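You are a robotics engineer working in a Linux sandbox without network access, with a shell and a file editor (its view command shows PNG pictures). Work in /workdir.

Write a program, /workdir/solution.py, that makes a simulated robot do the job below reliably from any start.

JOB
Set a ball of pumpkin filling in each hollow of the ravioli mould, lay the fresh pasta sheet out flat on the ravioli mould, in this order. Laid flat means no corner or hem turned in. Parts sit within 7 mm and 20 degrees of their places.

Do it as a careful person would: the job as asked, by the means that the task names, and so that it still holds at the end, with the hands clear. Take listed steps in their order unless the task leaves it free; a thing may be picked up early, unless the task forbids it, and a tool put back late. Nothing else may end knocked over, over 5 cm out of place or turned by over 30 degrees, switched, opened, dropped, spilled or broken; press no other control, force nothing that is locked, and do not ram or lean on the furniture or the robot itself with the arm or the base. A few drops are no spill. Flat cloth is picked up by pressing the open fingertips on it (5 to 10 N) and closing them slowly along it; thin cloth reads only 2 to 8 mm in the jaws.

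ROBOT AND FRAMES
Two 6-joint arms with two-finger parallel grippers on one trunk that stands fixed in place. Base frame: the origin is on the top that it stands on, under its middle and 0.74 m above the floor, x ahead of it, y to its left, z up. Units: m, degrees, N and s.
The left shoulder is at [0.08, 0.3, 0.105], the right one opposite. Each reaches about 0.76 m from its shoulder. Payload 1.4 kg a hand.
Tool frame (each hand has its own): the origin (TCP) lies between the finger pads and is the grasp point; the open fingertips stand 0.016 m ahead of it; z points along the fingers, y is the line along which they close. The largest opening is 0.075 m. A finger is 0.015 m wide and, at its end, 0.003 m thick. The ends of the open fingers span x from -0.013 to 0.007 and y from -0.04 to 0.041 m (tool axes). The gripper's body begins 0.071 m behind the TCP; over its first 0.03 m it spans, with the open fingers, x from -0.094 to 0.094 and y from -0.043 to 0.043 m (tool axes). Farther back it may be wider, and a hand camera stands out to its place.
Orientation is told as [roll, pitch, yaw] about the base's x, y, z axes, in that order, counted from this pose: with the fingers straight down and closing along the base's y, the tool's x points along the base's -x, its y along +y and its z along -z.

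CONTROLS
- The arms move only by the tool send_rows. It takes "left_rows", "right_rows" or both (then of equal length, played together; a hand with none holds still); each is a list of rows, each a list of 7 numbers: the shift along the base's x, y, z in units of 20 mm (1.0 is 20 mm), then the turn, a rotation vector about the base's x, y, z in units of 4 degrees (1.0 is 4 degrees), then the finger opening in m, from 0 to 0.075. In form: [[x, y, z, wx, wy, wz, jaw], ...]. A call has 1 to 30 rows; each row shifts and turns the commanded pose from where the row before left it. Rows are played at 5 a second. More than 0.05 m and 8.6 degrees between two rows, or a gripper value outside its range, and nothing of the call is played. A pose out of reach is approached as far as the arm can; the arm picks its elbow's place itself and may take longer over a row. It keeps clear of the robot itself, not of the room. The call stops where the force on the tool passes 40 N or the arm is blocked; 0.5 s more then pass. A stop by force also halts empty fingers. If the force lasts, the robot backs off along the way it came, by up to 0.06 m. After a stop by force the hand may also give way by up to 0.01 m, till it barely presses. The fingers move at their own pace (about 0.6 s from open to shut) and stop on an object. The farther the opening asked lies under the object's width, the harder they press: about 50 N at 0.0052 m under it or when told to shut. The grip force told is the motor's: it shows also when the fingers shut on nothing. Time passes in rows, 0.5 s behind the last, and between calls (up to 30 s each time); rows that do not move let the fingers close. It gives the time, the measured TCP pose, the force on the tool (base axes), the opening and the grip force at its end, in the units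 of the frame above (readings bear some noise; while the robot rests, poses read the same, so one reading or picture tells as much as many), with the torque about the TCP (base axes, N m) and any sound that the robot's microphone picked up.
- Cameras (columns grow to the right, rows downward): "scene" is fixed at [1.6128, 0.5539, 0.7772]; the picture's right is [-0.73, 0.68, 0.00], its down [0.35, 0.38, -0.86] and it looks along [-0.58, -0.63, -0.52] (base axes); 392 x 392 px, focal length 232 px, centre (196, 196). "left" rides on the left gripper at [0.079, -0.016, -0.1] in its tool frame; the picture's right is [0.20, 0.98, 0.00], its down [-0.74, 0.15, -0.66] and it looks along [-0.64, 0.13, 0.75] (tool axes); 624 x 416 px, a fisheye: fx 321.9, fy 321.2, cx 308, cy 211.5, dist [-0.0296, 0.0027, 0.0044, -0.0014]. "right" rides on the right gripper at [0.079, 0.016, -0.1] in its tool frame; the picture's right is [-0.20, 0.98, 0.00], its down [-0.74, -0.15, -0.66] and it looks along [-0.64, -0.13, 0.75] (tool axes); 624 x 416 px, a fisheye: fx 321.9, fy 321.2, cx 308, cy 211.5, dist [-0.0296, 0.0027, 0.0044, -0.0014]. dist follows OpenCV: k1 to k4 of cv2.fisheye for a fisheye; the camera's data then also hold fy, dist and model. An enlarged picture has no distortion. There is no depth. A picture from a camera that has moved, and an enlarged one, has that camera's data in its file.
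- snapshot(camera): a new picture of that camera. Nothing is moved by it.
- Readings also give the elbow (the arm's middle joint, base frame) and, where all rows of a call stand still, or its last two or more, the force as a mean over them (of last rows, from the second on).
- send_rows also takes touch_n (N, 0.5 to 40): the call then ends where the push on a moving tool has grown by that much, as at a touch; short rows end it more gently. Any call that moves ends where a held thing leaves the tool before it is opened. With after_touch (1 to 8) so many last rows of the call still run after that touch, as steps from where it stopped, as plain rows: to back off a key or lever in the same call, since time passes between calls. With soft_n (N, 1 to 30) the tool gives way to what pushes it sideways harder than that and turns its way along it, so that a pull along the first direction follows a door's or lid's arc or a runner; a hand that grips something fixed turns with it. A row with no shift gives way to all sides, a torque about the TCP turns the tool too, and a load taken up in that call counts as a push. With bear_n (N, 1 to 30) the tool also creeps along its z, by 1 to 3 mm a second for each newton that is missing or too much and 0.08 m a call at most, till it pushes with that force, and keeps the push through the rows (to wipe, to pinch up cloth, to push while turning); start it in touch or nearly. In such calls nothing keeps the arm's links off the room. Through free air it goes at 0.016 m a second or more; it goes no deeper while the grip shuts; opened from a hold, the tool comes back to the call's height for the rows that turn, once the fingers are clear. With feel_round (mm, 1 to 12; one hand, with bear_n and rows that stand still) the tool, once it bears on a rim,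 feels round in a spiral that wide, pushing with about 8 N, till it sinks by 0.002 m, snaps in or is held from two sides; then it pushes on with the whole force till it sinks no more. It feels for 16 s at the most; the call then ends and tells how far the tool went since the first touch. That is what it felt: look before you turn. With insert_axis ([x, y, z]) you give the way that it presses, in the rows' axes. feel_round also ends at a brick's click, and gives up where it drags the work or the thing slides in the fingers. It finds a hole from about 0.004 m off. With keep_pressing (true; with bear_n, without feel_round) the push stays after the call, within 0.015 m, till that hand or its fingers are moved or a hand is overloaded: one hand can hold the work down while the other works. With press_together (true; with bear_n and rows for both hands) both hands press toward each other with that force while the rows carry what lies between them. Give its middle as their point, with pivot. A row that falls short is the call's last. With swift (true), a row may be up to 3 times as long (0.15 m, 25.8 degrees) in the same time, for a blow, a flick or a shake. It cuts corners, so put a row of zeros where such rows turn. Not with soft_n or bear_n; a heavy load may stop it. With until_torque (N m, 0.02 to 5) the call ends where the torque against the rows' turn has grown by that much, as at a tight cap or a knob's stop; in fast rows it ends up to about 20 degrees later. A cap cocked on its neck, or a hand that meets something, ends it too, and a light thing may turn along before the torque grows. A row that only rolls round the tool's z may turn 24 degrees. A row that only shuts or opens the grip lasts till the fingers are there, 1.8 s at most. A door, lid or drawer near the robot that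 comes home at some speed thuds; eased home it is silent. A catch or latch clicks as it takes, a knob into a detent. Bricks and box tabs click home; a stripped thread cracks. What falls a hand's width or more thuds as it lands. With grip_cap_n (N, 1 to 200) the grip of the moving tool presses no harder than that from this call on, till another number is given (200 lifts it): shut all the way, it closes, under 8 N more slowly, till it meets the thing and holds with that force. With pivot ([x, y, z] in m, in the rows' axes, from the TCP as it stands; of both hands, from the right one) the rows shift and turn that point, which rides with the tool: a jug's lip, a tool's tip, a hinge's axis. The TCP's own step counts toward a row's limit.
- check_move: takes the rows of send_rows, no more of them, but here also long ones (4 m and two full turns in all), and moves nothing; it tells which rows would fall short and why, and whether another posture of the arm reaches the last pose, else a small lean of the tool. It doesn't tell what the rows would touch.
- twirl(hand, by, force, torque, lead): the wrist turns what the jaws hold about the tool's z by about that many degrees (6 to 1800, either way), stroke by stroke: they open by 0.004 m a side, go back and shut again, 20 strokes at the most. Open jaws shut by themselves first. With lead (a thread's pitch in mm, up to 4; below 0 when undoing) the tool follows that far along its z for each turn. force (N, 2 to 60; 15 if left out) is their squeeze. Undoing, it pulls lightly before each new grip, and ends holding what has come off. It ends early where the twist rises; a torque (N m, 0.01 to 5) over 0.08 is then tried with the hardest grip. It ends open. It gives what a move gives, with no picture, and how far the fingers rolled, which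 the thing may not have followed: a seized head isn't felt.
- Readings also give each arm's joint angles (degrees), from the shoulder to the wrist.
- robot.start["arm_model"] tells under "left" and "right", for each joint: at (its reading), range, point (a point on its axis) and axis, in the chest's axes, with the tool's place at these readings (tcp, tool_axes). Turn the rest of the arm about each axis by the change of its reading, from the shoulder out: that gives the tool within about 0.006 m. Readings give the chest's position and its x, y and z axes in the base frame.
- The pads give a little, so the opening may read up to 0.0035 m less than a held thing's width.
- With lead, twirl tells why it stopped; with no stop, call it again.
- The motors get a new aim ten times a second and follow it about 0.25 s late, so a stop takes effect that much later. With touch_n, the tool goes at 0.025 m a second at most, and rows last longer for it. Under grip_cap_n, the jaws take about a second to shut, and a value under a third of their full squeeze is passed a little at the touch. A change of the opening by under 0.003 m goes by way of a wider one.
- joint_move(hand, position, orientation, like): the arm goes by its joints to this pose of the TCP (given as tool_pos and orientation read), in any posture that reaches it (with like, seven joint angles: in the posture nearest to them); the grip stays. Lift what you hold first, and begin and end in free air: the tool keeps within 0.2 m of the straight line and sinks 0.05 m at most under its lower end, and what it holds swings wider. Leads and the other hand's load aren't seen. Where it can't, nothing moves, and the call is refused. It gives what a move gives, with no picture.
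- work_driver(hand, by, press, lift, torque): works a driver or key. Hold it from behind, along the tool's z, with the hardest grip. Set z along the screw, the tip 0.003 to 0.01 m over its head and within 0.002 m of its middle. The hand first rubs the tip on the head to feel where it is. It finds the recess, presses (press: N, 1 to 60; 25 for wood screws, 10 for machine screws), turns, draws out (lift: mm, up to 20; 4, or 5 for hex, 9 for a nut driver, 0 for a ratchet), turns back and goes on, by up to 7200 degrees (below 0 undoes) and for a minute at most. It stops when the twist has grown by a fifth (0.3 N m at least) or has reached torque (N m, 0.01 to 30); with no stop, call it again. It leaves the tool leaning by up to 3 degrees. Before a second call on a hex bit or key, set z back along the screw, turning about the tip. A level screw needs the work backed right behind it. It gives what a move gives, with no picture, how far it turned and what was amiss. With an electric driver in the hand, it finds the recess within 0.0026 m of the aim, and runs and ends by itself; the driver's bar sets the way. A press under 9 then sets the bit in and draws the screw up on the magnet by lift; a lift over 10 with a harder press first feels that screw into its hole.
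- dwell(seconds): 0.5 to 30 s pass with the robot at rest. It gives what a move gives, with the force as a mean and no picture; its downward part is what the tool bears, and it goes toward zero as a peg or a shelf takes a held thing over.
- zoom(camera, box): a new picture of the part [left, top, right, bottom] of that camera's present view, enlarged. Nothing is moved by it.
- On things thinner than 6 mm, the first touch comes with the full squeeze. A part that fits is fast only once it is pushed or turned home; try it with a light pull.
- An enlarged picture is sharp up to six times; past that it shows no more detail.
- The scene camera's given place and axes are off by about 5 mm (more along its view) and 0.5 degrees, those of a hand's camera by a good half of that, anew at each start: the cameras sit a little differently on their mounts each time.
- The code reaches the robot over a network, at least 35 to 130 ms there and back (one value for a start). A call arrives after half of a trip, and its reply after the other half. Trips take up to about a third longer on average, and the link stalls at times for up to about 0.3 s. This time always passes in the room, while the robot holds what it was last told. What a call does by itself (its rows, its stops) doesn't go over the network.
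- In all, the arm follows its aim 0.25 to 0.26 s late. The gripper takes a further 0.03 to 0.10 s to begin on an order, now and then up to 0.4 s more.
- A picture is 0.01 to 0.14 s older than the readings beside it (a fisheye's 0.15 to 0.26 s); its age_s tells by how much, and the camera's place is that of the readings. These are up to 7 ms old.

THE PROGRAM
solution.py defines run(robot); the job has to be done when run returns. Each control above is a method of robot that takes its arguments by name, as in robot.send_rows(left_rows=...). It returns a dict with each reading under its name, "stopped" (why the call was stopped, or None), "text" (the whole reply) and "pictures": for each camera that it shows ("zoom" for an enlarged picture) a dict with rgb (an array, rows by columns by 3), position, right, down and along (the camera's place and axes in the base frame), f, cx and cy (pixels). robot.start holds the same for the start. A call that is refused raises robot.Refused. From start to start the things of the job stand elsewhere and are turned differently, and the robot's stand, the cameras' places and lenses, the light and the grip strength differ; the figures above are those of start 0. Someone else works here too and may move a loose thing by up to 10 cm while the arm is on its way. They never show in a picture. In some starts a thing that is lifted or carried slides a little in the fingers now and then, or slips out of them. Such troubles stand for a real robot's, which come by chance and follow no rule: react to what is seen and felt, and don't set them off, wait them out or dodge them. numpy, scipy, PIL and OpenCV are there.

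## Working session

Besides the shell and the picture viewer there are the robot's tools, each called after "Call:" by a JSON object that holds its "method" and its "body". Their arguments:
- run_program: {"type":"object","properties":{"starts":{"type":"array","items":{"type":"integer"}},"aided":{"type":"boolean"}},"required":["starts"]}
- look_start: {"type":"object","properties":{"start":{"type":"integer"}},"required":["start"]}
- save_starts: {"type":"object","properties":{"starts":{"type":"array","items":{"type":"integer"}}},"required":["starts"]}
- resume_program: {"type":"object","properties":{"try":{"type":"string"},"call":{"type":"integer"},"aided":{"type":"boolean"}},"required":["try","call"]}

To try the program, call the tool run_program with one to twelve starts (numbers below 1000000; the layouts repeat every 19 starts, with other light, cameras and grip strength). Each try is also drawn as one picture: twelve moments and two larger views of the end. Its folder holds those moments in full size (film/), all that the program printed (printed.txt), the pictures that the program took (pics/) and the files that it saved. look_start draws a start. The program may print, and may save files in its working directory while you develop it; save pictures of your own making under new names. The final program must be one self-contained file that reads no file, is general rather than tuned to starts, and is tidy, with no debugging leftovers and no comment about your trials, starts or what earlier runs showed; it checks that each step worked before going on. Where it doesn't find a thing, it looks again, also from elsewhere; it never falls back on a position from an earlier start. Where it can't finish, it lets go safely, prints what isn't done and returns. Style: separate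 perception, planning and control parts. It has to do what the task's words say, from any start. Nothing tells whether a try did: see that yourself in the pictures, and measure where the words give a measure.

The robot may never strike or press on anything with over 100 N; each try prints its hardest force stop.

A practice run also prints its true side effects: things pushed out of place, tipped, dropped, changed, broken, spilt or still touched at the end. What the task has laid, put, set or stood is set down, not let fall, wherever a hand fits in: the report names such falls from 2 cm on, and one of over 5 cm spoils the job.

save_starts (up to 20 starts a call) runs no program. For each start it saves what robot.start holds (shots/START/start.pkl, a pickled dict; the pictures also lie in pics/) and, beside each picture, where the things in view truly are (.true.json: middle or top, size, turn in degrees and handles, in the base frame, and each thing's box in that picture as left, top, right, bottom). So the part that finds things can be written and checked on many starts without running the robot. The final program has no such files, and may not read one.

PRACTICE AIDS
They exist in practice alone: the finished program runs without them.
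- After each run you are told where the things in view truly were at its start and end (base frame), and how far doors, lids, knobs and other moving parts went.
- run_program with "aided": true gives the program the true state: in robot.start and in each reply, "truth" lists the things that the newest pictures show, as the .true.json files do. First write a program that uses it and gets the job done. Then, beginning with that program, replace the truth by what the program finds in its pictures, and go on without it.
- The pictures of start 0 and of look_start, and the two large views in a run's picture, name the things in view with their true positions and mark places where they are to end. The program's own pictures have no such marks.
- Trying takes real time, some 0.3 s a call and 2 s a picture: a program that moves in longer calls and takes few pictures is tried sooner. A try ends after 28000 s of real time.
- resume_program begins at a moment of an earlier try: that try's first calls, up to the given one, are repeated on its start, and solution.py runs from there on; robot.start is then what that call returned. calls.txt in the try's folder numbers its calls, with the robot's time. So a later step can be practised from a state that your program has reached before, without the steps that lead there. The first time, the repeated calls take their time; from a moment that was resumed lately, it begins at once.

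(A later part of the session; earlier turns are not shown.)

```bash
cd /workdir; cat src/p_arm.py src/q_search.py src/r_fill.py
```

```text
# ================================================================ CONTROL

class Unfinished(Exception):
    """The job cannot go on."""


class Interrupted(Exception):
    """A move was stopped, fell short or had no clear way."""


class Arm:
    """One arm: its readings, its moves and its camera."""

    def __init__(self, robot, side):
        self.robot, self.side = robot, side
        self.kinematics = Kinematics(robot.start['arm_model'][side], np.array(robot.start['chest position']))
        self._note(robot.start)
        self._sent = self._read
        self.jaw = min(self.opening, FULL_OPENING)
        self.mount_errors, self.pose_errors = [], []
        self.gains = np.ones(3)
        self._keep(robot.start['pictures'][side])

    def _note(self, reply):
        self._read = Pose(np.array(reply[self.side + '_tool_pos']), attitude(*reply[self.side + '_orientation']))
        self.opening = reply[self.side + '_gripper_width']
        self.force = np.array(reply[self.side + '_contact_force'])

    @property
    def tool(self):
        return self.kinematics.true(self._read)

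    @property
    def aim(self):
        return self.kinematics.true(self._sent)

    def _rows(self, poses):
        path = [self._sent] + [self.kinematics.read(pose) for pose in poses]
        return [[*map(float, (b.p - a.p) / 0.02), *map(float, np.degrees(turn_of(b.R @ a.R.T)) / 4), float(self.jaw)]
                for a, b in zip(path, path[1:])]

    def _send(self, rows, **options):
        for first in range(0, len(rows), 30):
            reply = self.robot.send_rows(**{self.side + '_rows': rows[first:first + 30]}, **options)
            self._note(reply)
            if reply['stopped'] or 'out of reach' in reply['text']:
                self._sent = self._read
                raise Interrupted(reply['stopped'] or 'out of reach')

    def can(self, way, onward=()):
        """Whether the arm gets along a way, and on through a few more poses, without meeting the robot."""
        some = way[::-1][::1 + len(way) // (30 - len(onward))][::-1] + list(onward)
        try:
            return 'every row is in reach' in self.robot.check_move(**{self.side + '_rows': self._rows(some)})['text']
        except self.robot.Refused:
            return False

    def play(self, poses, rest=1):
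        """Go through poses, a row for each unless it is too long, and rest at the last."""
        poses = [pose for a, b in zip([self.aim] + poses, poses) for pose in straight(a, b, 0.046, 8.2)]
        self._send(self._rows(poses + poses[-1:] * rest))
        self._sent = self.kinematics.read(poses[-1])

    def follow(self, way):
        """Play a way that ends in free air, and make up for an aim that has come apart from the robot's own."""
        self.play(way)
        if steps_between(self._sent, self._read, 0.004, 2.0) > 1:
            debug('resync', (self._read.p - self._sent.p) * 1000, np.degrees(turn_of(self._read.R @ self._sent.R.T)))
            self._sent = self._read
            self.line(way[-1])

    def line(self, goal, step=0.02, rest=1):
        self.play(self.kinematics.line(self.aim, goal, step), rest)

    def shift(self, offset, step=0.02, rest=1):
        self.play(straight(self.aim, self.aim.shifted(offset), step), rest)

    def settle(self, point, step=0.01, tolerance=0.0008):
        """Bring the TCP to a point in free air, making up for what the soft joints leave."""
        self.shift(point - self.aim.p, step)
        for _ in range(3):
            left = point - self.tool.p
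            if not tolerance < np.linalg.norm(left) < 0.008:
                break
            self.shift(left, step)

    def press_down(self, free, most, give=0.0065, force=18):
        """Sink by free, then in small steps until the joints give way or the force grows by so much.

        Tells whether that happened within most.
        """
        start, trailing, unloaded = self.aim.p[2], 0.003, self.force[2]
        self.shift(-free * UP, 0.005)
        while True:
            lag = self.tool.p[2] - self.aim.p[2]
            trailing = min(trailing, lag)
            bears = lag - trailing >= give or lag - trailing >= 0.0025 and self.force[2] - unloaded >= force
            if bears or start - self.aim.p[2] > most:
                debug('bears', round((lag - trailing) * 1000, 1), round(self.force[2] - unloaded, 1))
                return bears
            self.shift(-0.0025 * UP)

    def drag(self, shift, angle=0.0):
        """Draw the pressed fingertips by a shift, leading them as far as friction makes them trail, and turn them."""
        start, way = self.tool.p, unit(shift)
        for _ in range(7):
            left = np.linalg.norm(shift) - (self.tool.p - start) @ way
            if left < 0.0015 and not angle or flat_distance(self.tool.p, self.aim.p) > 0.03 or self.force @ way < -22:
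                break
            step = self.aim.slid([*(0.8 * left + 0.001) * way[:2], np.radians(angle)])
            self.play(straight(self.aim, step, 0.005, 3.0))
            angle = 0.0

    def let_up(self, height):
        """Take the strain off pressed fingertips and lift them."""
        self.line(Pose(self.tool.p + height * UP, self.aim.R), 0.008, rest=0)

    def rise(self, height, step=0.02):
        if self.aim.p[2] < height - 0.003:
            goal = Pose(at_height(self.aim.p, height), self.aim.R)
            self.line(self.kinematics.leaned(goal, 2) or goal, step, rest=0)

    def way_to(self, goal, clearance=0.085, step=0.035, onward=()):
        """A clear way to a pose from which the arm gets on through a few more, or None."""
        if not self.kinematics.reaches(goal, 1):
            return None
        return next((way for way in self.kinematics.routes(self.aim, goal, clearance, step)
                     if self.can(way, onward)), None)

    def travel(self, goal, clearance=0.085, step=0.035):
        way = self.way_to(goal, clearance, step)
        if way is None:
            raise Interrupted('no clear way')
        self.follow(way)

    def set_jaws(self, *openings, **options):
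        """Stand still and take the fingers through openings, a row for each."""
        self.jaw = openings[-1]
        self._send([[0.0] * 6 + [float(opening)] for opening in openings + openings[-1:] * 2], **options)

    def set_down(self):
        """Lower what the fingers hold until it rests on something, and let it go."""
        if self.jaw < 0.001 and self.opening > 0.0011:
            with contextlib.suppress(Interrupted):
                self.press_down(0.005, self.tool.p[2], 0.002)
            with contextlib.suppress(Interrupted):
                self.set_jaws(self.opening + 0.015)

    def _keep(self, picture):
        self._picture = picture
        if self.opening > 0.045 and len(self.mount_errors) < 15:
            error = mount_error(picture, self._read, self.opening)
            self.mount_errors += [] if error is None else [error]

    @property
    def mount(self):
        """The camera's shift on its mount; between an even number of findings, the given place decides."""
        return np.median(self.mount_errors + [np.zeros(3)] * (1 - len(self.mount_errors) % 2), 0)

    def look(self):
        self._keep(self.robot.snapshot(camera=self.side)['pictures'][self.side])
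        return self.last_view()

    def last_view(self):
        return hand_view(self._picture, self._read, self.tool, self.opening, self.mount, self.gains)

    def balanced_view(self):
        """The last view, which has to show mostly the table, after learning the camera's colour cast from it."""
        self.gains *= colour_gains(self.last_view())
        debug('gains', self.gains * 100)
        return self.last_view()

    def calibrate(self, mould):
        """Learn the hand's true tilt and height from the level mould just seen; gives the mould as it truly lies."""
        before = self.tool
        levelling = np.cross(mould.R[:, 2], UP)
        sunk = MOULD_TOP - (before.p + turn(levelling) @ (mould.p - before.p))[2]
        self.pose_errors.append(self.kinematics.error + [sunk * UP, levelling @ self.kinematics.swing(before.p)])
        self.kinematics.error = np.median(self.pose_errors, 0)
        return self.tool.carrying(before, mould)


class Workplace:
    """The robot, and where it last saw the mould."""

    SCENE_SPOTS = ((0.42, 0.18), (0.2, -0.12), (0.2, 0.45), (0.5, -0.35), (0.55, 0.55), (0.15, -0.55))
    VIEW_HEIGHT = 0.14

    def __init__(self, robot):
        self.robot = robot
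        self.arms = [Arm(robot, side) for side in ('left', 'right')]
        self.scene = View(robot.start['pictures']['scene'])
        self.scene_gains = colour_gains(self.scene)
        self.active = None
        self.mould = None
        self.lost = False          # whether the last close view failed to show the mould
        self.demand = 0.55         # the support asked of a close view; lowered after each false alarm

    def use(self, arm):
        """Hand the work to an arm; the other one goes out of its way."""
        if arm is not self.active:
            for other in self.arms:
                if other is not arm:
                    other.travel(parking_pose(other.kinematics), 0.12)
        self.active = arm
        return arm

    def arms_for(self, *points):
        """Both arms: first the one at work while it reaches the points with ease, else the nearer one."""
        def strain(arm):
            return max(arm.kinematics.radius(point) for point in points) - 0.12 * (arm is self.active)
        return sorted(self.arms, key=strain)

    def scene_view(self, point, half):
        """An enlarged picture of the scene camera round a point, or None if that is out of its sight."""
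        size = np.array(self.scene.rgb.shape[1::-1])
        pixel = self.scene.project(at_height(point, MOULD_TOP))
        depth = self.scene.camera.local(at_height(point, MOULD_TOP))[2]
        if depth < 0.1:
            return None
        radius = np.clip(half * self.scene.focal[0] / depth, 25, size.min() / 2)
        if np.any(np.abs(pixel - size / 2) > size / 2 + radius / 2):
            return None
        pixel = np.clip(pixel, radius, size - radius)
        box = [int(value) for value in np.r_[pixel - radius, pixel + radius]]
        return View(self.robot.zoom(camera='scene', box=box)['pictures']['zoom'], self.scene_gains)

    def hand_view(self, arm, point, height=VIEW_HEIGHT, yaw=None):
        """Take a hand's camera over a point; gives its view, or None if it cannot get there."""
        try:
            self.use(arm)
            ways = (arm.way_to(pose, min(height, 0.1)) for pose in view_poses(arm.kinematics, point, height, yaw))
            way = next(filter(None, ways), None)
            if way is not None:
                arm.follow(way)
                return arm.look()
        except Interrupted as reason:
            debug('view interrupted', reason)
            self.back_off()
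        return None

    def views(self, hints, arms):
        """Views of the table for a thing that is not in sight, the likeliest and quickest first."""
        spots = [np.array([x, y, 0.0]) for x, y in self.SCENE_SPOTS]
        for point in hints:
            yield self.hand_view(min(arms, key=self.arms_for(point).index), point)
        for point in hints + spots:
            yield self.scene_view(point, 0.3)
        for arm in arms:
            inward = -np.sign(arm.kinematics.base[1])
            for radius, azimuth in ((0.38, 0), (0.38, 35), (0.38, 70), (0.2, 25), (0.25, -55)):
                yield self.hand_view(arm, arm.kinematics.base + radius * direction(inward * azimuth))
            for point in spots[:3]:
                yield self.scene_view(point, 0.3)

    def search(self, finder, hints=(), arms=None):
        """What a finder first makes out in a view of the table, or None."""
        found = (finder(view) for view in self.views(list(hints), arms or self.arms) if view is not None)
        return next((thing for thing in found if thing is not None), None)

    def search_mould(self, arms=None):
        def anywhere(view):
            return find_mould(view, np.array([0.35, 0.0, 0.0]), 0.6, tilt_spread=3.0 if view.fisheye else 0.7)

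        mould = self.search(anywhere, [] if self.mould is None else [self.mould.p], arms)
        if mould is None:
            raise Unfinished('the mould was not found')
        self.mould = mould if self.mould is None else mould.facing(self.mould.yaw)

    def survey_mould(self, arm, height=VIEW_HEIGHT, across=False):
        """Look at the whole mould with a hand's camera, following it if it was moved; gives that view."""
        for _ in range(4):
            view = self.hand_view(arm, self.mould.p, height, self.mould.yaw + 90 if across else None)
            if view is not None and not arm.pose_errors:
                view = arm.balanced_view()
            found = None if view is None else find_mould(view, self.mould.p, 0.15)
            if found is None:
                self.search_mould([arm])
                continue
            moved = flat_distance(found.p, self.mould.p)
            if self.lost and moved < 0.012:
                self.demand = max(0.35, self.demand - 0.1)
            self.mould, self.lost = found.facing(self.mould.yaw), False
            if moved < 0.04:
                self.mould = arm.calibrate(self.mould)
                debug('survey', arm.side, self.mould.p * 1000, round(self.mould.yaw, 1))
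                return arm.last_view()
        raise Unfinished('the mould could not be seen from close by')

    def track_mould(self, view):
        """The mould in a close view, if it is still where it was."""
        mould = find_mould(view, self.mould.p, 0.028, self.mould.yaw, least=self.demand)
        self.mould, self.lost = mould or self.mould, mould is None
        return mould

    def back_off(self):
        """Take the working hand up and away from whatever has stopped it."""
        with contextlib.suppress(Interrupted):
            if self.active is not None:
                self.active.rise(max(0.07, min(0.14, self.active.aim.p[2] + 0.02)), 0.01)

    def withdraw(self):
        """Set down what a hand still holds, and take the hands clear."""
        for arm in self.arms:
            arm.set_down()
            with contextlib.suppress(Interrupted):
                arm.rise(0.14)
                arm.travel(parking_pose(arm.kinematics), 0.14)


class Filling:
    """The first step: a ball into each hollow."""

    GRIP = np.array([-0.001, 0.0, 0.014])      # where a ball's middle is held, in tool axes
    OPENING = 0.05
    HOVER = 0.07
    ROOMS = (0.012, 0.025, 0.004)              # to spare from the robot's body, tried in turn

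    def __init__(self, place):
        self.place = place
        self.filled = np.zeros(len(HOLLOWS), bool)
        self.loose = []            # where balls were seen to lie
        self.sources = []          # where balls were gripped
        self.sightings = self.look_round([])
        self.setbacks = 0
        self.pitch = None          # of the hand while it carries a ball, which so stays upright

    def run(self):
        self.place.search_mould()
        for _ in range(50):
            try:
                if self.pitch is not None:
                    self.deliver(self.place.active)
                elif not self.filled.all():
                    self.fetch()
                elif self.inspect(self.place.active):
                    return
            except Interrupted as reason:
                debug('interrupted', reason)
                self.setbacks += 1
                self.place.back_off()
        raise Unfinished(f'{np.sum(~self.filled)} of the hollows have no ball')

    def inspect(self, arm):
        """Look at the whole mould and note which hollows hold a ball; whether all do."""
        if self.pitch is None:
            arm.jaw = 0.0 if len(arm.mount_errors) > 2 else FULL_OPENING
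        view = self.place.survey_mould(arm, Workplace.VIEW_HEIGHT if self.pitch is None else self.HOVER)
        covered, seen = filled_hollows(view, self.place.mould)
        if self.pitch is None:
            self.filled = np.where(seen, covered, self.filled)
        if 0 < covered.sum() < 6 or not seen.all(): debug('inspect', covered.astype(int), seen.astype(int), true_balls(self.place))
        return self.filled.all()

    def next_hollow(self, arm):
        hollows = self.place.mould.world(HOLLOWS)
        index = min(np.nonzero(~self.filled)[0], key=lambda i: arm.kinematics.radius(hollows[i]))
        return index, hollows[index]

    def loose_in(self, view):
        """The balls in a view that lie on the table, the platter or the mould, but in no hollow."""
        def is_loose(ball):
            point = ball.on_level(BALL_HEIGHT)
            distance = np.linalg.norm(point - view.camera.p)
            fits = np.linalg.norm(ball.p - point) < 0.03 + 0.18 * distance and (distance < 0.45 or not view.fisheye)
            seated = min(flat_distance(ball.on_level(SEAT_HEIGHT), hollow)
                         for hollow in self.place.mould.world(HOLLOWS)) < np.clip(0.12 * distance, 0.02, 0.045)
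            return ball.sight[2] < -0.2 and fits and not seated and -0.1 < point[0] < 0.8 and abs(point[1]) < 0.85

        return list(filter(is_loose, find_balls(view)))

    def look_round(self, hints):
        """The places of loose balls, a list for each view of the table that shows some."""
        for view in self.place.views(hints, self.place.arms):
            balls = [] if view is None else self.loose_in(view)
            if balls:
                yield [ball.on_level(BALL_HEIGHT) for ball in balls]

    def crowded(self, point, axes):
        """Whether another ball lies where the open fingers come down round a point."""
        fingers = np.array([self.OPENING / 2 + 0.005, 0.008])
        return any(outside((other - point) @ about_z(heading(axes[:, 1])), fingers) < BALL_RADIUS
                   for other in self.loose if flat_distance(other, point) > 0.022)

    def stance(self, arm, point, pitch, choosy=False):
        """An attitude of a pitch in which the arm gets to a point with room to spare from the robot, or None."""
        room = self.ROOMS[self.setbacks % len(self.ROOMS)]
        ways = (-unit(at_height(point, 0)), -direction(arm.kinematics.azimuth(point)))
        spots = [at_height(point + room * way, z) for way in ways for z in (0.06, 0.024)]
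        for axes in stances(arm.kinematics, point, pitch):
            if not (choosy and self.crowded(point, axes)) and arm.way_to(
                    Pose(at_height(point, 0.024), axes), onward=[Pose(spot, axes) for spot in spots]):
                return axes
        return None

    def fetch(self):
        """Take a loose ball, with an arm and at a pitch that serve for setting it down too."""
        self.loose = self.loose or next(self.sightings, [])
        if not self.loose:
            if self.inspect(self.place.arms_for(self.place.mould.p)[0]):
                return
            raise Unfinished(f'no ball was found for {np.sum(~self.filled)} of the hollows')
        middle = np.median(self.sources or self.loose, 0)
        arms = self.place.arms_for(middle, self.place.mould.p)
        self.loose.sort(key=lambda point: (flat_distance(point, middle) > 0.25, arms[0].kinematics.radius(point)))
        guess = self.loose[0]
        for arm in arms:
            self.place.use(arm)
            if not arm.pose_errors and self.inspect(arm):
                return
            hollow = self.next_hollow(arm)[1]
            for choosy, pitch in itertools.product((True, False), pitches()):
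                if next(stances(arm.kinematics, hollow, pitch), None) is None:
                    continue
                axes = self.stance(arm, guess, pitch, choosy)
                if axes is not None and self.stance(arm, hollow, pitch) is not None:
                    self.pitch = pitch if self.take(arm, guess, axes, choosy) else None
                    if self.pitch is None: debug('take failed', arm.side, guess * 1000, 'pitch', pitch, round(arm.opening * 1000, 1))
                    if not choosy: debug('crowded')
                    return
        debug('no stance', guess * 1000)
        self.loose.pop(0)
        self.setbacks += 1

    def take(self, arm, guess, axes, choosy):
        """Close in on the ball at a guess and grip it; whether that worked."""
        arm.jaw = self.OPENING
        arm.travel(Pose(at_height(guess, self.HOVER + 0.005), axes), self.HOVER + 0.005)
        low = False
        for _ in range(5):
            seen = sorted((ball.p for ball in self.loose_in(arm.look()) if ball.whole > 0.4),
                          key=lambda point: flat_distance(point, guess))
            there = bool(seen) and flat_distance(seen[0], guess) < (0.015 if low else 0.04)
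            if not low or not there:
                self.loose = seen + [old for old in self.loose
                                     if all(flat_distance(old, new) > 0.03 for new in seen + [guess])]
            if not there or choosy and not low and self.crowded(seen[0], axes):
                break
            guess = seen[0]
            grasp = Pose(guess - axes @ self.GRIP, axes)
            if low and flat_distance(grasp.p, arm.tool.p) < 0.007:
                arm.settle(grasp.p)
                arm.set_jaws(0.0, grip_cap_n=7)
                if self.holds(arm):
                    self.loose = [other for other in self.loose if flat_distance(other, guess) > 0.022]
                    self.sources.append(guess)
                    self.sightings = self.look_round([np.median(self.sources, 0)])
                    return True
                arm.set_jaws(self.OPENING)
                break
            low = flat_distance(grasp.p, arm.tool.p) < 0.025
            if low:
                over = Pose(at_height(grasp.p, max(arm.aim.p[2] - 0.02, grasp.p[2] + 0.014)), axes)
                arm.play(straight(arm.aim, over, 0.02) + straight(over, grasp.shifted(0.012 * UP), 0.012))
            else:
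                arm.travel(Pose(at_height(grasp.p, self.HOVER + 0.005), axes), self.HOVER + 0.005)
        return False

    @staticmethod
    def holds(arm):
        return 0.018 < arm.opening < 0.036

    def deliver(self, arm):
        """Carry the held ball over an empty hollow and set it in."""
        index, hollow = self.next_hollow(arm)
        axes = next((axes for pitch in pitches(self.pitch)
                     for axes in [self.stance(arm, hollow, pitch)] if axes is not None), None)
        if axes is None:
            raise Unfinished('a hollow is out of reach')
        start, grip, clearance = arm.tool.p, self.GRIP, 0.0025
        arm.travel(Pose(at_height(hollow - axes @ self.GRIP, self.HOVER - 0.003), axes), self.HOVER, 0.03)
        for attempt in range(8):
            if not self.holds(arm):
                debug('lost ball')
                self.pitch, self.loose = None, []
                self.sightings = self.look_round([arm.tool.p, (arm.tool.p + start) / 2, self.sources[-1]])
                self.inspect(arm)
                return
            view = arm.look()
            mould = self.place.track_mould(view)
            if mould is None:
                debug('mould lost')
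                self.inspect(arm)
                return
            ball = ball_near(view, arm.tool.world(grip))
            if ball is not None and ball.whole > 0.52:
                grip = arm.tool.local(ball.p)
            error = self.way_to_seat(arm, grip, mould, index, clearance)
            sideways = np.hypot(*error[:2])
            if attempt > 2: debug('put', index, 'err', error * 1000)
            if error[2] > -0.003 and sideways < (0.0013 if attempt < 4 else 0.003):
                if self.release(arm):
                    self.pitch, self.filled[index] = None, True
                    arm.rise(self.HOVER)
                    return
                clearance += 0.004
                arm.shift(0.005 * UP)
            elif sideways > 0.004 and error[2] < -0.008:
                arm.shift(at_height(error, 0), rest=0)
                arm.settle(arm.aim.p + (error[2] + 0.005) * UP)
            else:
                arm.settle(arm.tool.p + error)

    @staticmethod
    def release(arm):
        """Let the ball go; if the fingers catch on the hollow's wall instead, shut them on it again."""
        wide = arm.opening + 0.009
        arm.set_jaws(wide)
        if arm.opening < wide - 0.003:
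            arm.set_jaws(wide)
        if arm.opening < wide - 0.003:
            debug('jammed', arm.opening)
            arm.set_jaws(0.0)
        return arm.jaw > 0

    @staticmethod
    def way_to_seat(arm, grip, mould, index, clearance):
        """The shift that centres the held ball in a hollow, with the fingertips just clear of the mould."""
        error = HOLLOWS[index] - mould.local(arm.tool.world(grip))
        tips = arm.tool.world([[x, y, FINGER_REACH] for x in (-0.005, 0.005) for y in (-0.017, 0.017)])
        error[2] = clearance - mould.local(tips)[:, 2].min()
        return about_z(mould.yaw) @ error
```

```bash
cd /workdir; cat src/e_sheet.py src/f_cover.py; cat dev/tail.py; cat dev/sum.sh
```

```text
# -------------------------------------------------------- sheet and board

@dataclass
class Support:
    """A raised level top that the sheet can lie on."""
    pose: Pose
    half: np.ndarray

    def overhang(self, points):
        return outside(self.pose.local(points), self.half)

    def outward(self, points):
        local = self.pose.local(points)
        beyond = np.sign(local) * np.maximum(np.abs(local) - np.r_[self.half, np.inf], 0)
        return unit(beyond + [1e-9, 0, 0]) @ self.pose.R.T


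def drape(points, supports):
    """Where points of a flat sheet come to lie when it hangs from its supports down to the table."""
    overhangs = [0.0, 0.015, 0.025, 0.032, 0.043, 0.06]
    sag = [0.0, 0.02, 0.18, 0.43, 0.93, 1.0]
    pull = [0.0, 0.0, 0.0005, 0.002, 0.006, 0.007]
    result = points * [1, 1, 0]
    for support in supports:
        overhang = support.overhang(points)
        hung = points - support.outward(points) * np.interp(overhang, overhangs, pull)[:, None]
        hung[:, 2] = SHEET_THICKNESS + support.pose.p[2] * (1 - np.interp(overhang, overhangs, sag))
        result = np.where(hung[:, 2:] > result[:, 2:], hung, result)
    return result


def tints(view):
    """How red and how yellow each pixel is, whatever its brightness."""
    red, green, blue = np.moveaxis(np.log(cv2.GaussianBlur(view.rgb, (0, 0), 0.9) + 4), -1, 0)
    return red - green, green - blue


def dough_image(view):
    """High on pasta, lower on the table and lowest on the board and the filling."""
    redness, yellowness = tints(view)
    too_red = np.clip(redness - 0.25, 0, np.where(yellowness > 0.55, 0.18, 0.08))
    return (np.minimum(yellowness, 0.55) - 2.5 * too_red).astype(np.float32)


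def board_mask(view):
    redness, yellowness = tints(view)
    green = view.rgb[..., 1]
    wood = (redness > 0.25) & (yellowness < 0.55) & (green > 14) & (green < 0.7 * np.percentile(green, 90))
    return ndimage.binary_closing(ndimage.binary_opening(wood, iterations=2), iterations=2)


def band_mean(values, seen, centre, half, yaw, cell):
    """Mean of the seen values in a turned rectangle beside each cell of a map, and the share that is seen."""
    steps = np.arange(-int(0.15 / cell), int(0.15 / cell) + 1) * cell
    cells = np.dstack([*np.meshgrid(steps, steps), np.zeros((len(steps),) * 2)]) @ about_z(yaw)
    return window_mean(values, seen, outside(cells[..., :2] - centre, half) < 0)


def sheet_guesses(view, dough, centre, half, yaws, count):
    """Flat poses at which a map shows a patch of dough of the sheet's size, best first."""
    cell, band = 0.005, 0.009
    points, _, seen = view.from_above(centre, half + 0.14, 0.02, cell)
    values = view.read(view.project(points), dough)[0]
    scores = []
    for yaw in yaws:
        core, core_seen = band_mean(values, seen, np.zeros(2), SHEET - 0.01, yaw, cell)
        score = np.where((core_seen > 0.4) & (core > 0.24), 0.0, -1.0)
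        for normal in np.array([[1, 0], [-1, 0], [0, 1], [0, -1]]):
            size = np.where(normal, band, SHEET - 0.005)
            (inner, inner_seen), (outer, outer_seen) = (
                band_mean(values, seen, normal * (SHEET + side * (band + 0.004)), size, yaw, cell) for side in (-1, 1))
            step = np.minimum(inner, core + 0.02) - outer
            score += np.where(np.minimum(inner_seen, outer_seen) > 0.3, np.clip(step, -0.05, 0.14), 0.03)
        scores.append(score)
    return best_poses(np.array(scores), yaws, points, centre, half, 0.2, count)


def fit_sheet(view, dough, pose, supports, focus=None, height_spread=0.01):
    """Refine a sheet's flat pose on its outline, above all near a focus.

    The camera's height may be off by about height_spread, which the sheet's apparent size tells.
    Gives the pose, its support, and the view from the camera's height so found.
    """
    model, outward = rectangle_outline(SHEET, 0.004)
    sides = (outward @ [1, 2, 0]).astype(int)
    scale, given = view.focal[0] / np.linalg.norm(pose.p - view.camera.p), view.camera.p[2]
    for reach in (0.018, 0.011, 0.006, 0.004):
        flat = pose.world(model)
        points = drape(flat, supports)
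        pixels, normals = image_normals(view, points, outward @ pose.R.T)
        found, strength = find_edges(view, pixels, normals, max(2, round(reach * scale)), -dough)
        overhang = np.min([support.overhang(flat) for support in supports], 0)
        facing = ((outward @ pose.R.T) * (view.camera.p - points)).sum(1) > 0
        trust = np.interp(overhang, [0.012, 0.028], [1, 0]) * np.where(facing, 0.6, 0.85) + np.where(facing, 0.4, 0.15)
        if focus is not None:
            trust *= 0.1 + 1 / (1 + (np.linalg.norm((flat - focus)[:, :2], axis=1) / 0.085) ** 6)
        good = strength > 0.015
        if good.sum() < 25:
            return pose, 0.0, view
        rays = view.rays(found)
        hit = view.on_level(found, points[:, 2]) + flat - points
        weight = trust * np.clip(-rays[:, 2], 0.2, 1) * good

        def misses(step, start=pose):
            moved = hit - rays * step[3] / np.minimum(rays[:, 2:], -0.1)
            return ((start.slid(step).local(moved) - model) * outward).sum(1)

        def residuals(step, lift=view.camera.p[2] - given):
            return np.r_[misses(step) * weight, 0.05 * step[:2], 0.005 * step[2],
                         np.full(4, (lift + step[3]) * 0.001 / height_spread)]

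        fit = least_squares(residuals, np.zeros(4), loss='cauchy', f_scale=0.1 * reach + 0.0003,
                            x_scale=[0.001, 0.001, 0.01, 0.002])
        pose, view = pose.slid(fit.x), view.raised(fit.x[3])
    agrees = good & (np.abs(misses(fit.x)) * np.clip(-rays[:, 2], 0.2, 1) < 0.0035)
    seen = view.read(pixels[None])[1][0]
    if focus is not None:
        return pose, float(np.average(agrees, weights=seen * trust ** 2 + 1e-6)), view
    shares = [agrees[seen & (sides == side)].mean() for side in np.unique(sides) if (seen & (sides == side)).sum() > 7]
    return pose, float(np.mean(shares + [0.3] * (4 - len(shares)))), view


def fit_board(view, sheet, near=None, anywhere=False):
    """The top of the block of the board under or beside a sheet, or None, and the share of its silhouette that fits."""
    wood = board_mask(view) & (view.usable > 0)
    rows, columns = np.indices(wood.shape)
    pixels = np.dstack([columns, rows]).astype(float)
    middle = sheet.p if anywhere else near.p
    distance = np.linalg.norm((view.on_level(pixels, 0.015) - middle)[..., :2], axis=-1)
    labels, count = ndimage.label(wood & (distance < 0.26))
    wood = np.isin(labels, [k for k in range(1, count + 1)
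                            if distance[labels == k].min() < 0.13 and (labels == k).sum() > 30])
    border = wood & ~ndimage.binary_erosion(wood)
    if border.sum() < 40:
        return None, 0.0
    every = max(1, border.sum() // 350)
    hidden = ndimage.binary_dilation(view.usable == 0, iterations=4, border_value=1)
    hidden |= view.covered_by(sheet.world(grid(SHEET + 0.008, 0.004)))
    free = ~hidden[border][::every]
    crossings = [(view.on_level(pixels[border][::every], z), half)
                 for z, half in ((0.0, PLATE), (PLATE_TOP, PLATE), (BLOCK_TOP - 0.001, BLOCK))]
    if free.sum() < 20:
        return None, 0.0

    def misses(step, start):
        board = start.slid(step)
        beyond = np.min([outside(board.local(points), half) for points, half in crossings], 0)
        return np.where(free, beyond, np.maximum(beyond, 0))

    centre = at_height((crossings[1][0].mean(0) + sheet.p) / 2, BLOCK_TOP)
    starts = [near] * (near is not None) + [Pose(centre, about_z(yaw)) for yaw in range(0, 180, 20)] * anywhere
    fits = []
    for board in starts:
        for tolerance in (0.01, 0.002):
            fit = least_squares(misses, np.zeros(3), loss='soft_l1' if tolerance > 0.005 else 'cauchy',
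                                f_scale=tolerance, x_scale=[0.001, 0.001, 0.01], args=(board,), max_nfev=30)
            board = board.slid(fit.x)
        fits.append((fit.cost, np.mean(np.abs(fit.fun[free]) < 0.005), board))
    _, agreeing, board = min(fits, key=lambda fit: fit[0])
    return board, agreeing


def find_sheet(view, centre, half, mould, last_board=None):
    """The flat pose of a sheet that is not on the mould, with its board's pose or None; None if there is no sheet."""
    view = view.without(view.covered_by(mould.world(grid(MOULD, 0.005))))
    dough = dough_image(view)
    results = []
    for guess in sheet_guesses(view, dough, centre, half, np.arange(0, 180, 7.5), 3):
        sheet, board, seen_from = fit_sheet(view, dough, guess, [Support(guess, SHEET + 0.1)])[0], last_board, view
        for least in (0.35, 0.6):
            board, agreeing = fit_board(seen_from, sheet, board, least < 0.5 or board is None)
            board = board if agreeing > least else None
            sheet, support, seen_from = fit_sheet(view, dough, sheet, supports_of(board, mould))
        results.append((support + 0.15 * agreeing, sheet, board))
        if support > 0.75 and board is not None:
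            break
    support, sheet, board = max(results, key=lambda result: result[0], default=(0, None, None))
    return (sheet, board) if support > 0.62 else None


def supports_of(board, mould):
    return [Support(mould, MOULD)] + ([] if board is None else [Support(board, BLOCK)])


# ------------------------------------------------- the sheet on the mould

LAID = np.array([0.0935, 0.0665])      # half sizes of the sheet as it lies over the balls


def hem_height(points):
    """How high the sheet's hems stand over the mould's top at points in its axes; the balls bear them up."""
    borne = np.interp(np.abs(points[..., 0]), [0.05, 0.09], [0.0065, 0.002])
    return borne - np.interp(outside(points, MOULD), [0.0, 0.015, 0.03, 0.045], [0.0, 0.004, 0.014, 0.028])


def cover_map(view, mould, cell):
    """A map, in the mould's axes, of where a sheet lies on or beside it: 1 for sheet, -1 for none, 0 if unknown.

    The sheet is of one colour with the lining, so before that only a bare ball tells anything.
    """
    steps = np.arange(-0.2, 0.2 + cell / 2, cell)
    cells = np.dstack([*np.meshgrid(steps, steps), np.zeros((len(steps),) * 2)])
    points = cells + hem_height(cells)[..., None] * UP
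    pixels = view.project(mould.world(points))
    dough, seen = view.read(pixels, dough_image(view))
    ball = view.read(pixels, filling_mask(view).astype(np.float32))[0] > 0.5
    eye = mould.local(view.camera.p)
    beyond = outside(eye + (points - eye) * eye[2] / (eye - points)[..., 2:], LINING)
    inner, outer = seen & (beyond < 0) & ~ball, seen & (beyond > 0.015) & (beyond < 0.05)
    if inner.sum() < 500 or outer.sum() < 500:
        return cells, np.zeros_like(dough)
    pasta = np.median(dough[inner])
    table = min(np.percentile(dough[outer], 60), pasta - 0.05)
    cover = np.clip((dough - (pasta + table) / 2) / (0.3 * (pasta - table)), -1, 1)
    return cells, (np.where(beyond > 0.0005, cover, -1.0 * ball) * seen).astype(np.float32)


def place_cover(cells, cover):
    """The pose of the sheet that agrees best with a cover map."""
    cell = cells[0, 1, 0] - cells[0, 0, 0]
    window = tuple(int(round(2 * half / cell)) | 1 for half in LAID)
    best = -np.inf, None
    for yaw in np.arange(-36, 36.1, 1.0):
        places = cells @ about_z(yaw).T
        pixels = ((places[..., :2] - cells[0, 0, :2]) / cell).astype(np.float32)
        turned = cv2.remap(cover, pixels[..., 0], pixels[..., 1], cv2.INTER_LINEAR)
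        area = cv2.boxFilter(turned, -1, window, normalize=False, borderType=cv2.BORDER_CONSTANT) * cell ** 2
        score = area - 0.008 * np.linalg.norm(places, axis=-1) - 4e-6 * abs(yaw)
        at = np.unravel_index(score.argmax(), score.shape)
        if score[at] > best[0]:
            best = score[at], Pose(places[at], about_z(yaw))
    return best[1]


def trace_hem(view, mould, sheet, normal):
    """How far a hem lies beyond its expected place, at its middle and per length along it; or None.

    The sheet is smooth, so the hem is the first edge that is met from within.
    """
    tangent, step = np.cross(UP, normal), 0.0005
    along = np.arange(-1, 1.01, 0.02) * (np.abs(tangent[:2]) @ LAID - 0.018)
    across = np.arange(-0.02, 0.012, step)
    points = sheet.world(along[:, None, None] * tangent + (across[:, None] + np.abs(normal[:2]) @ LAID) * normal)
    colours, seen = view.read(view.project(mould.world(points + hem_height(points)[..., None] * UP)))
    slope = np.linalg.norm(ndimage.gaussian_filter(np.log(colours + 8), (4, 1.2, 0), order=(0, 1, 0)), axis=-1)
    least = max(0.005, 3.5 * np.median(slope[:, :12]))
    peaks = (slope > least) & (slope >= ndimage.maximum_filter1d(slope, 5, axis=1))
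    peaks[:, :8] = False
    good = peaks.any(1) & ndimage.binary_erosion(seen.all(1), iterations=8, border_value=1)
    if good.mean() < 0.5:
        return None
    offsets = across[peaks.argmax(1)][good]
    fit = least_squares(lambda line: line[0] + line[1] * along[good] - offsets, [np.median(offsets), 0.0],
                        loss='soft_l1', f_scale=0.002, x_scale=[0.001, 0.01])
    return fit.x if np.median(np.abs(fit.fun)) < 0.0025 else None


def sheet_on_mould(view, mould):
    """The pose of the sheet in the mould's axes, and the area in which the picture speaks against it."""
    cell = 0.001
    cells, cover = cover_map(view, mould, cell)
    sheet = place_cover(cells, cover)
    beyond = outside(sheet.local(cells), LAID)
    amiss = (beyond < -0.003) & (cover < -0.5) | (beyond > 0.005) & (beyond < 0.03) & (cover > 0.5)
    near, tail = np.array([0.0, np.sign(mould.local(view.camera.p)[1]), 0.0]), np.array([-1.0, 0.0, 0.0])
    for normal in (near, tail):
        line = trace_hem(view, mould, sheet, normal)
        if line is not None:
            sheet = sheet.slid([*(sheet.R @ normal * line[0])[:2], -line[1] * (normal is near)])
    return sheet, amiss.sum() * cell ** 2

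# ---- development only
import pickle as _pk, traceback as _tb
np.set_printoptions(precision=1,suppress=True,linewidth=200)
_T=[0,0]
def debug(*a):
    with open('dbg.txt','a') as f: print(f'[{_T[0]} {_T[1]:.0f}s]',*a,file=f)
class _Proxy:
    def __init__(s,robot):
        s.r=robot;s.Refused=robot.Refused;s.start=dict(robot.start);s.log=[];s.last=s.start;s.truth=None
        if 'arm_model' not in s.start: s.start['arm_model']=_ARM
        if 'left_tool_pos' not in s.start:
            s.start.update(robot.dwell(seconds=0.5));s.last=s.start
        if 'scene' not in s.start.get('pictures',{}): s.start['pictures']=robot.snapshot(camera='scene')['pictures']
        for c in('left','right'):
            if c not in s.start['pictures']: s.start['pictures'].update(robot.snapshot(camera=c)['pictures'])
    def __getattr__(s,name):
        def call(**kw):
            r=getattr(s.r,name)(**kw);_T[0]+=1
            if 'time_s' in r:
                s.last=r;_T[1]=r['time_s']
                extra=[l for l in r['text'].split('\n') if not l.startswith(('left_','right_','time_s','chest','left joints','right joints','stops so far'))]
                if extra: debug('!',[e[:150] for e in extra],r['left_tool_pos'],r['left_joint angles'])
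            for k,p in r.get('pictures',{}).items():
                side=kw['camera'] if kw['camera']!='scene' else 'left'
                s.truth=r.get('truth')
                s.log.append(dict(tag=f"c{_T[0]} {_T[1]:.0f}s",cam=kw['camera'],pic=p,p=np.array(s.last[side+'_tool_pos']),R=attitude(*s.last[side+'_orientation']),w=s.last[side+'_gripper_width'],truth=r.get('truth')))
            return r
        return call
_run=globals().get('experiment') or run
def run(robot):
    p=_Proxy(robot)
    try: _run(p)
    except Exception as e:
        print('CRASH',repr(e),[(f.name,f.lineno) for f in _tb.extract_tb(e.__traceback__)][-5:]);raise SystemExit(1)
    finally:
        _pk.dump(p.log,open('log.pkl','wb'))
_ARM={'left': {'at': [0.23, 24.85, 0.0, 72.66, 82.2, 89.78, 0.48], 'range': [[-148.0, 173.0], [-88.0, 118.0], [0.0, 0.0], [2.0, 175.0], [-88.0, 88.0], [2.0, 178.0], [-118.0, 118.0]], 'point': [[0.06, 0.3, -0.0409], [0.08, 0.2999, 0.0], [0.08, 0.2999, 0.0], [0.1909, 0.2994, 0.2396], [0.4417, 0.2984, 0.2671], [0.4815, 0.2983, 0.1933], [0.4422, 0.2983, 0.1578]], 'axis': [[0.0, 0.0, -1.0], [0.004, 1.0, 0.0], [0.0, 0.0, 0.0], [0.004, 1.0, 0.0], [0.004, 1.0, 0.0], [1.0, -0.004, 0.0051], [-0.005, 0.0038, 1.0]], 'slides': [False, False, False, False, False, False, False], 'tcp': [0.3989, 0.2976, 0.0265], 'tool_axes': [[-1.0, -0.0043, -0.005], [-0.0043, 1.0, -0.0038], [0.005, -0.0038, -1.0]]}, 'right': {'at': [0.26, 24.9, 0.0, 72.73, 81.94, 89.71, 0.53], 'range': [[-148.0, 173.0], [-88.0, 118.0], [0.0, 0.0], [2.0, 175.0], [-88.0, 88.0], [2.0, 178.0], [-118.0, 118.0]], 'point': [[0.06, -0.3, -0.0409], [0.08, -0.2999, 0.0], [0.08, -0.2999, 0.0], [0.1911, -0.2994, 0.2395], [0.4419, -0.2982, 0.2664], [0.482, -0.2981, 0.1927], [0.4427, -0.2981, 0.1571]], 'axis': [[0.0, 0.0, 1.0],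 [-0.0046, 1.0, 0.0], [0.0, 0.0, 0.0], [-0.0046, 1.0, 0.0], [-0.0046, 1.0, 0.0], [-1.0, -0.0046, -0.0074], [0.0074, 0.0051, -1.0]], 'slides': [False, False, False, False, False, False, False], 'tcp': [0.3997, -0.2972, 0.0258], 'tool_axes': [[-1.0, 0.0047, -0.0074], [0.0047, 1.0, 0.0051], [0.0074, 0.0051, -1.0]]}}
def true_sheet(place,rel=False):
    robot=place.robot
    if robot.start.get('truth') is None: return ''
    T=robot.truth or []
    if rel: place.scene_view(place.mould.p,0.2);T=robot.truth or []
    for t in T:
        if t['name']=='ravioli mould' and 'centre' in t: _M[:]=[Pose(at_height(t['centre'],MOULD_TOP),about_z(t['yaw']))]
    fmt=lambda a: str((np.array(a)*1000).round().astype(int).tolist()).replace(' ','')
    out=''
    for x in T:
        if x['name']=='fresh pasta sheet':
            C=np.array(x['own_corners'])
            if rel:
                m=_M[0].facing(place.mould.yaw);out+=f"TRUE {fmt(m.local(np.array(x['centre'])))} {fmt(m.local(C))} {x['lies_open']} top {x['top_z']}"
            else: out+=f"TRUE {fmt(x['centre'])} {heading(C[0]+C[3]-C[1]-C[2]):.1f} hem {fmt((C[0]+C[3])/2)}"
        if x['name']=='pasta board' and not rel: out+=f" board {fmt(x['centre'][:2])} {x['yaw']}"
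    return out
_M=[]
def true_balls(place):
    T=place.robot.truth or [];ms=[t for t in T if t['name']=='ravioli mould' and 'centre' in t]
    if not ms: return ''
    m=Pose(at_height(ms[0]['centre'],MOULD_TOP),about_z(ms[0]['yaw']));o=[]
    for b in T:
        if b['name']!='pumpkin filling ball': continue
        d=m.local(np.array(b['centre']))-HOLLOWS;d=d[np.linalg.norm(d[:,:2],axis=1).argmin()]*1000
        if np.hypot(*d[:2])<25: o.append(f"{d[0]:.0f},{d[1]:.0f},z{d[2]+26:.0f},t{b.get('tilt')}")
    return ' '.join(o)
def keep(place,arm,*extra):
    e=[e for e in place.robot.log if e['cam']==arm.side][-1]
    e['extra']=[(x.p,x.R) if isinstance(x,Pose) else x for x in extra]
_look=Arm.last_view
def _last_view(self):
    e=[e for e in self.robot.log if e['cam']==self.side][-1]
    e['true']=(self.tool.p,self.tool.R);e['mount']=self.mount;e['gains']=self.gains.copy()
    return _look(self)
Arm.last_view=_last_view
#!/bin/bash
for d in runs/$1_start*; do echo "== $d $(cat $d/printed.txt | head -2)"; grep -v -E "stops so far|rocks .0, -15|mould at entry|entry TRUE| put | survey | hem |nudged|inspect \[0 0 0 0 0 0\]|inspect \[1 1 1 1 1 1\]| lane | end " $d/dbg.txt | sed -E 's/ (-?[0-9]+,-?[0-9]+,z2[01],t[0-9] ?){6}$//; s/the commanded pose.*//; s/ +/ /g' | cut -c1-${2:-170}; done
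```

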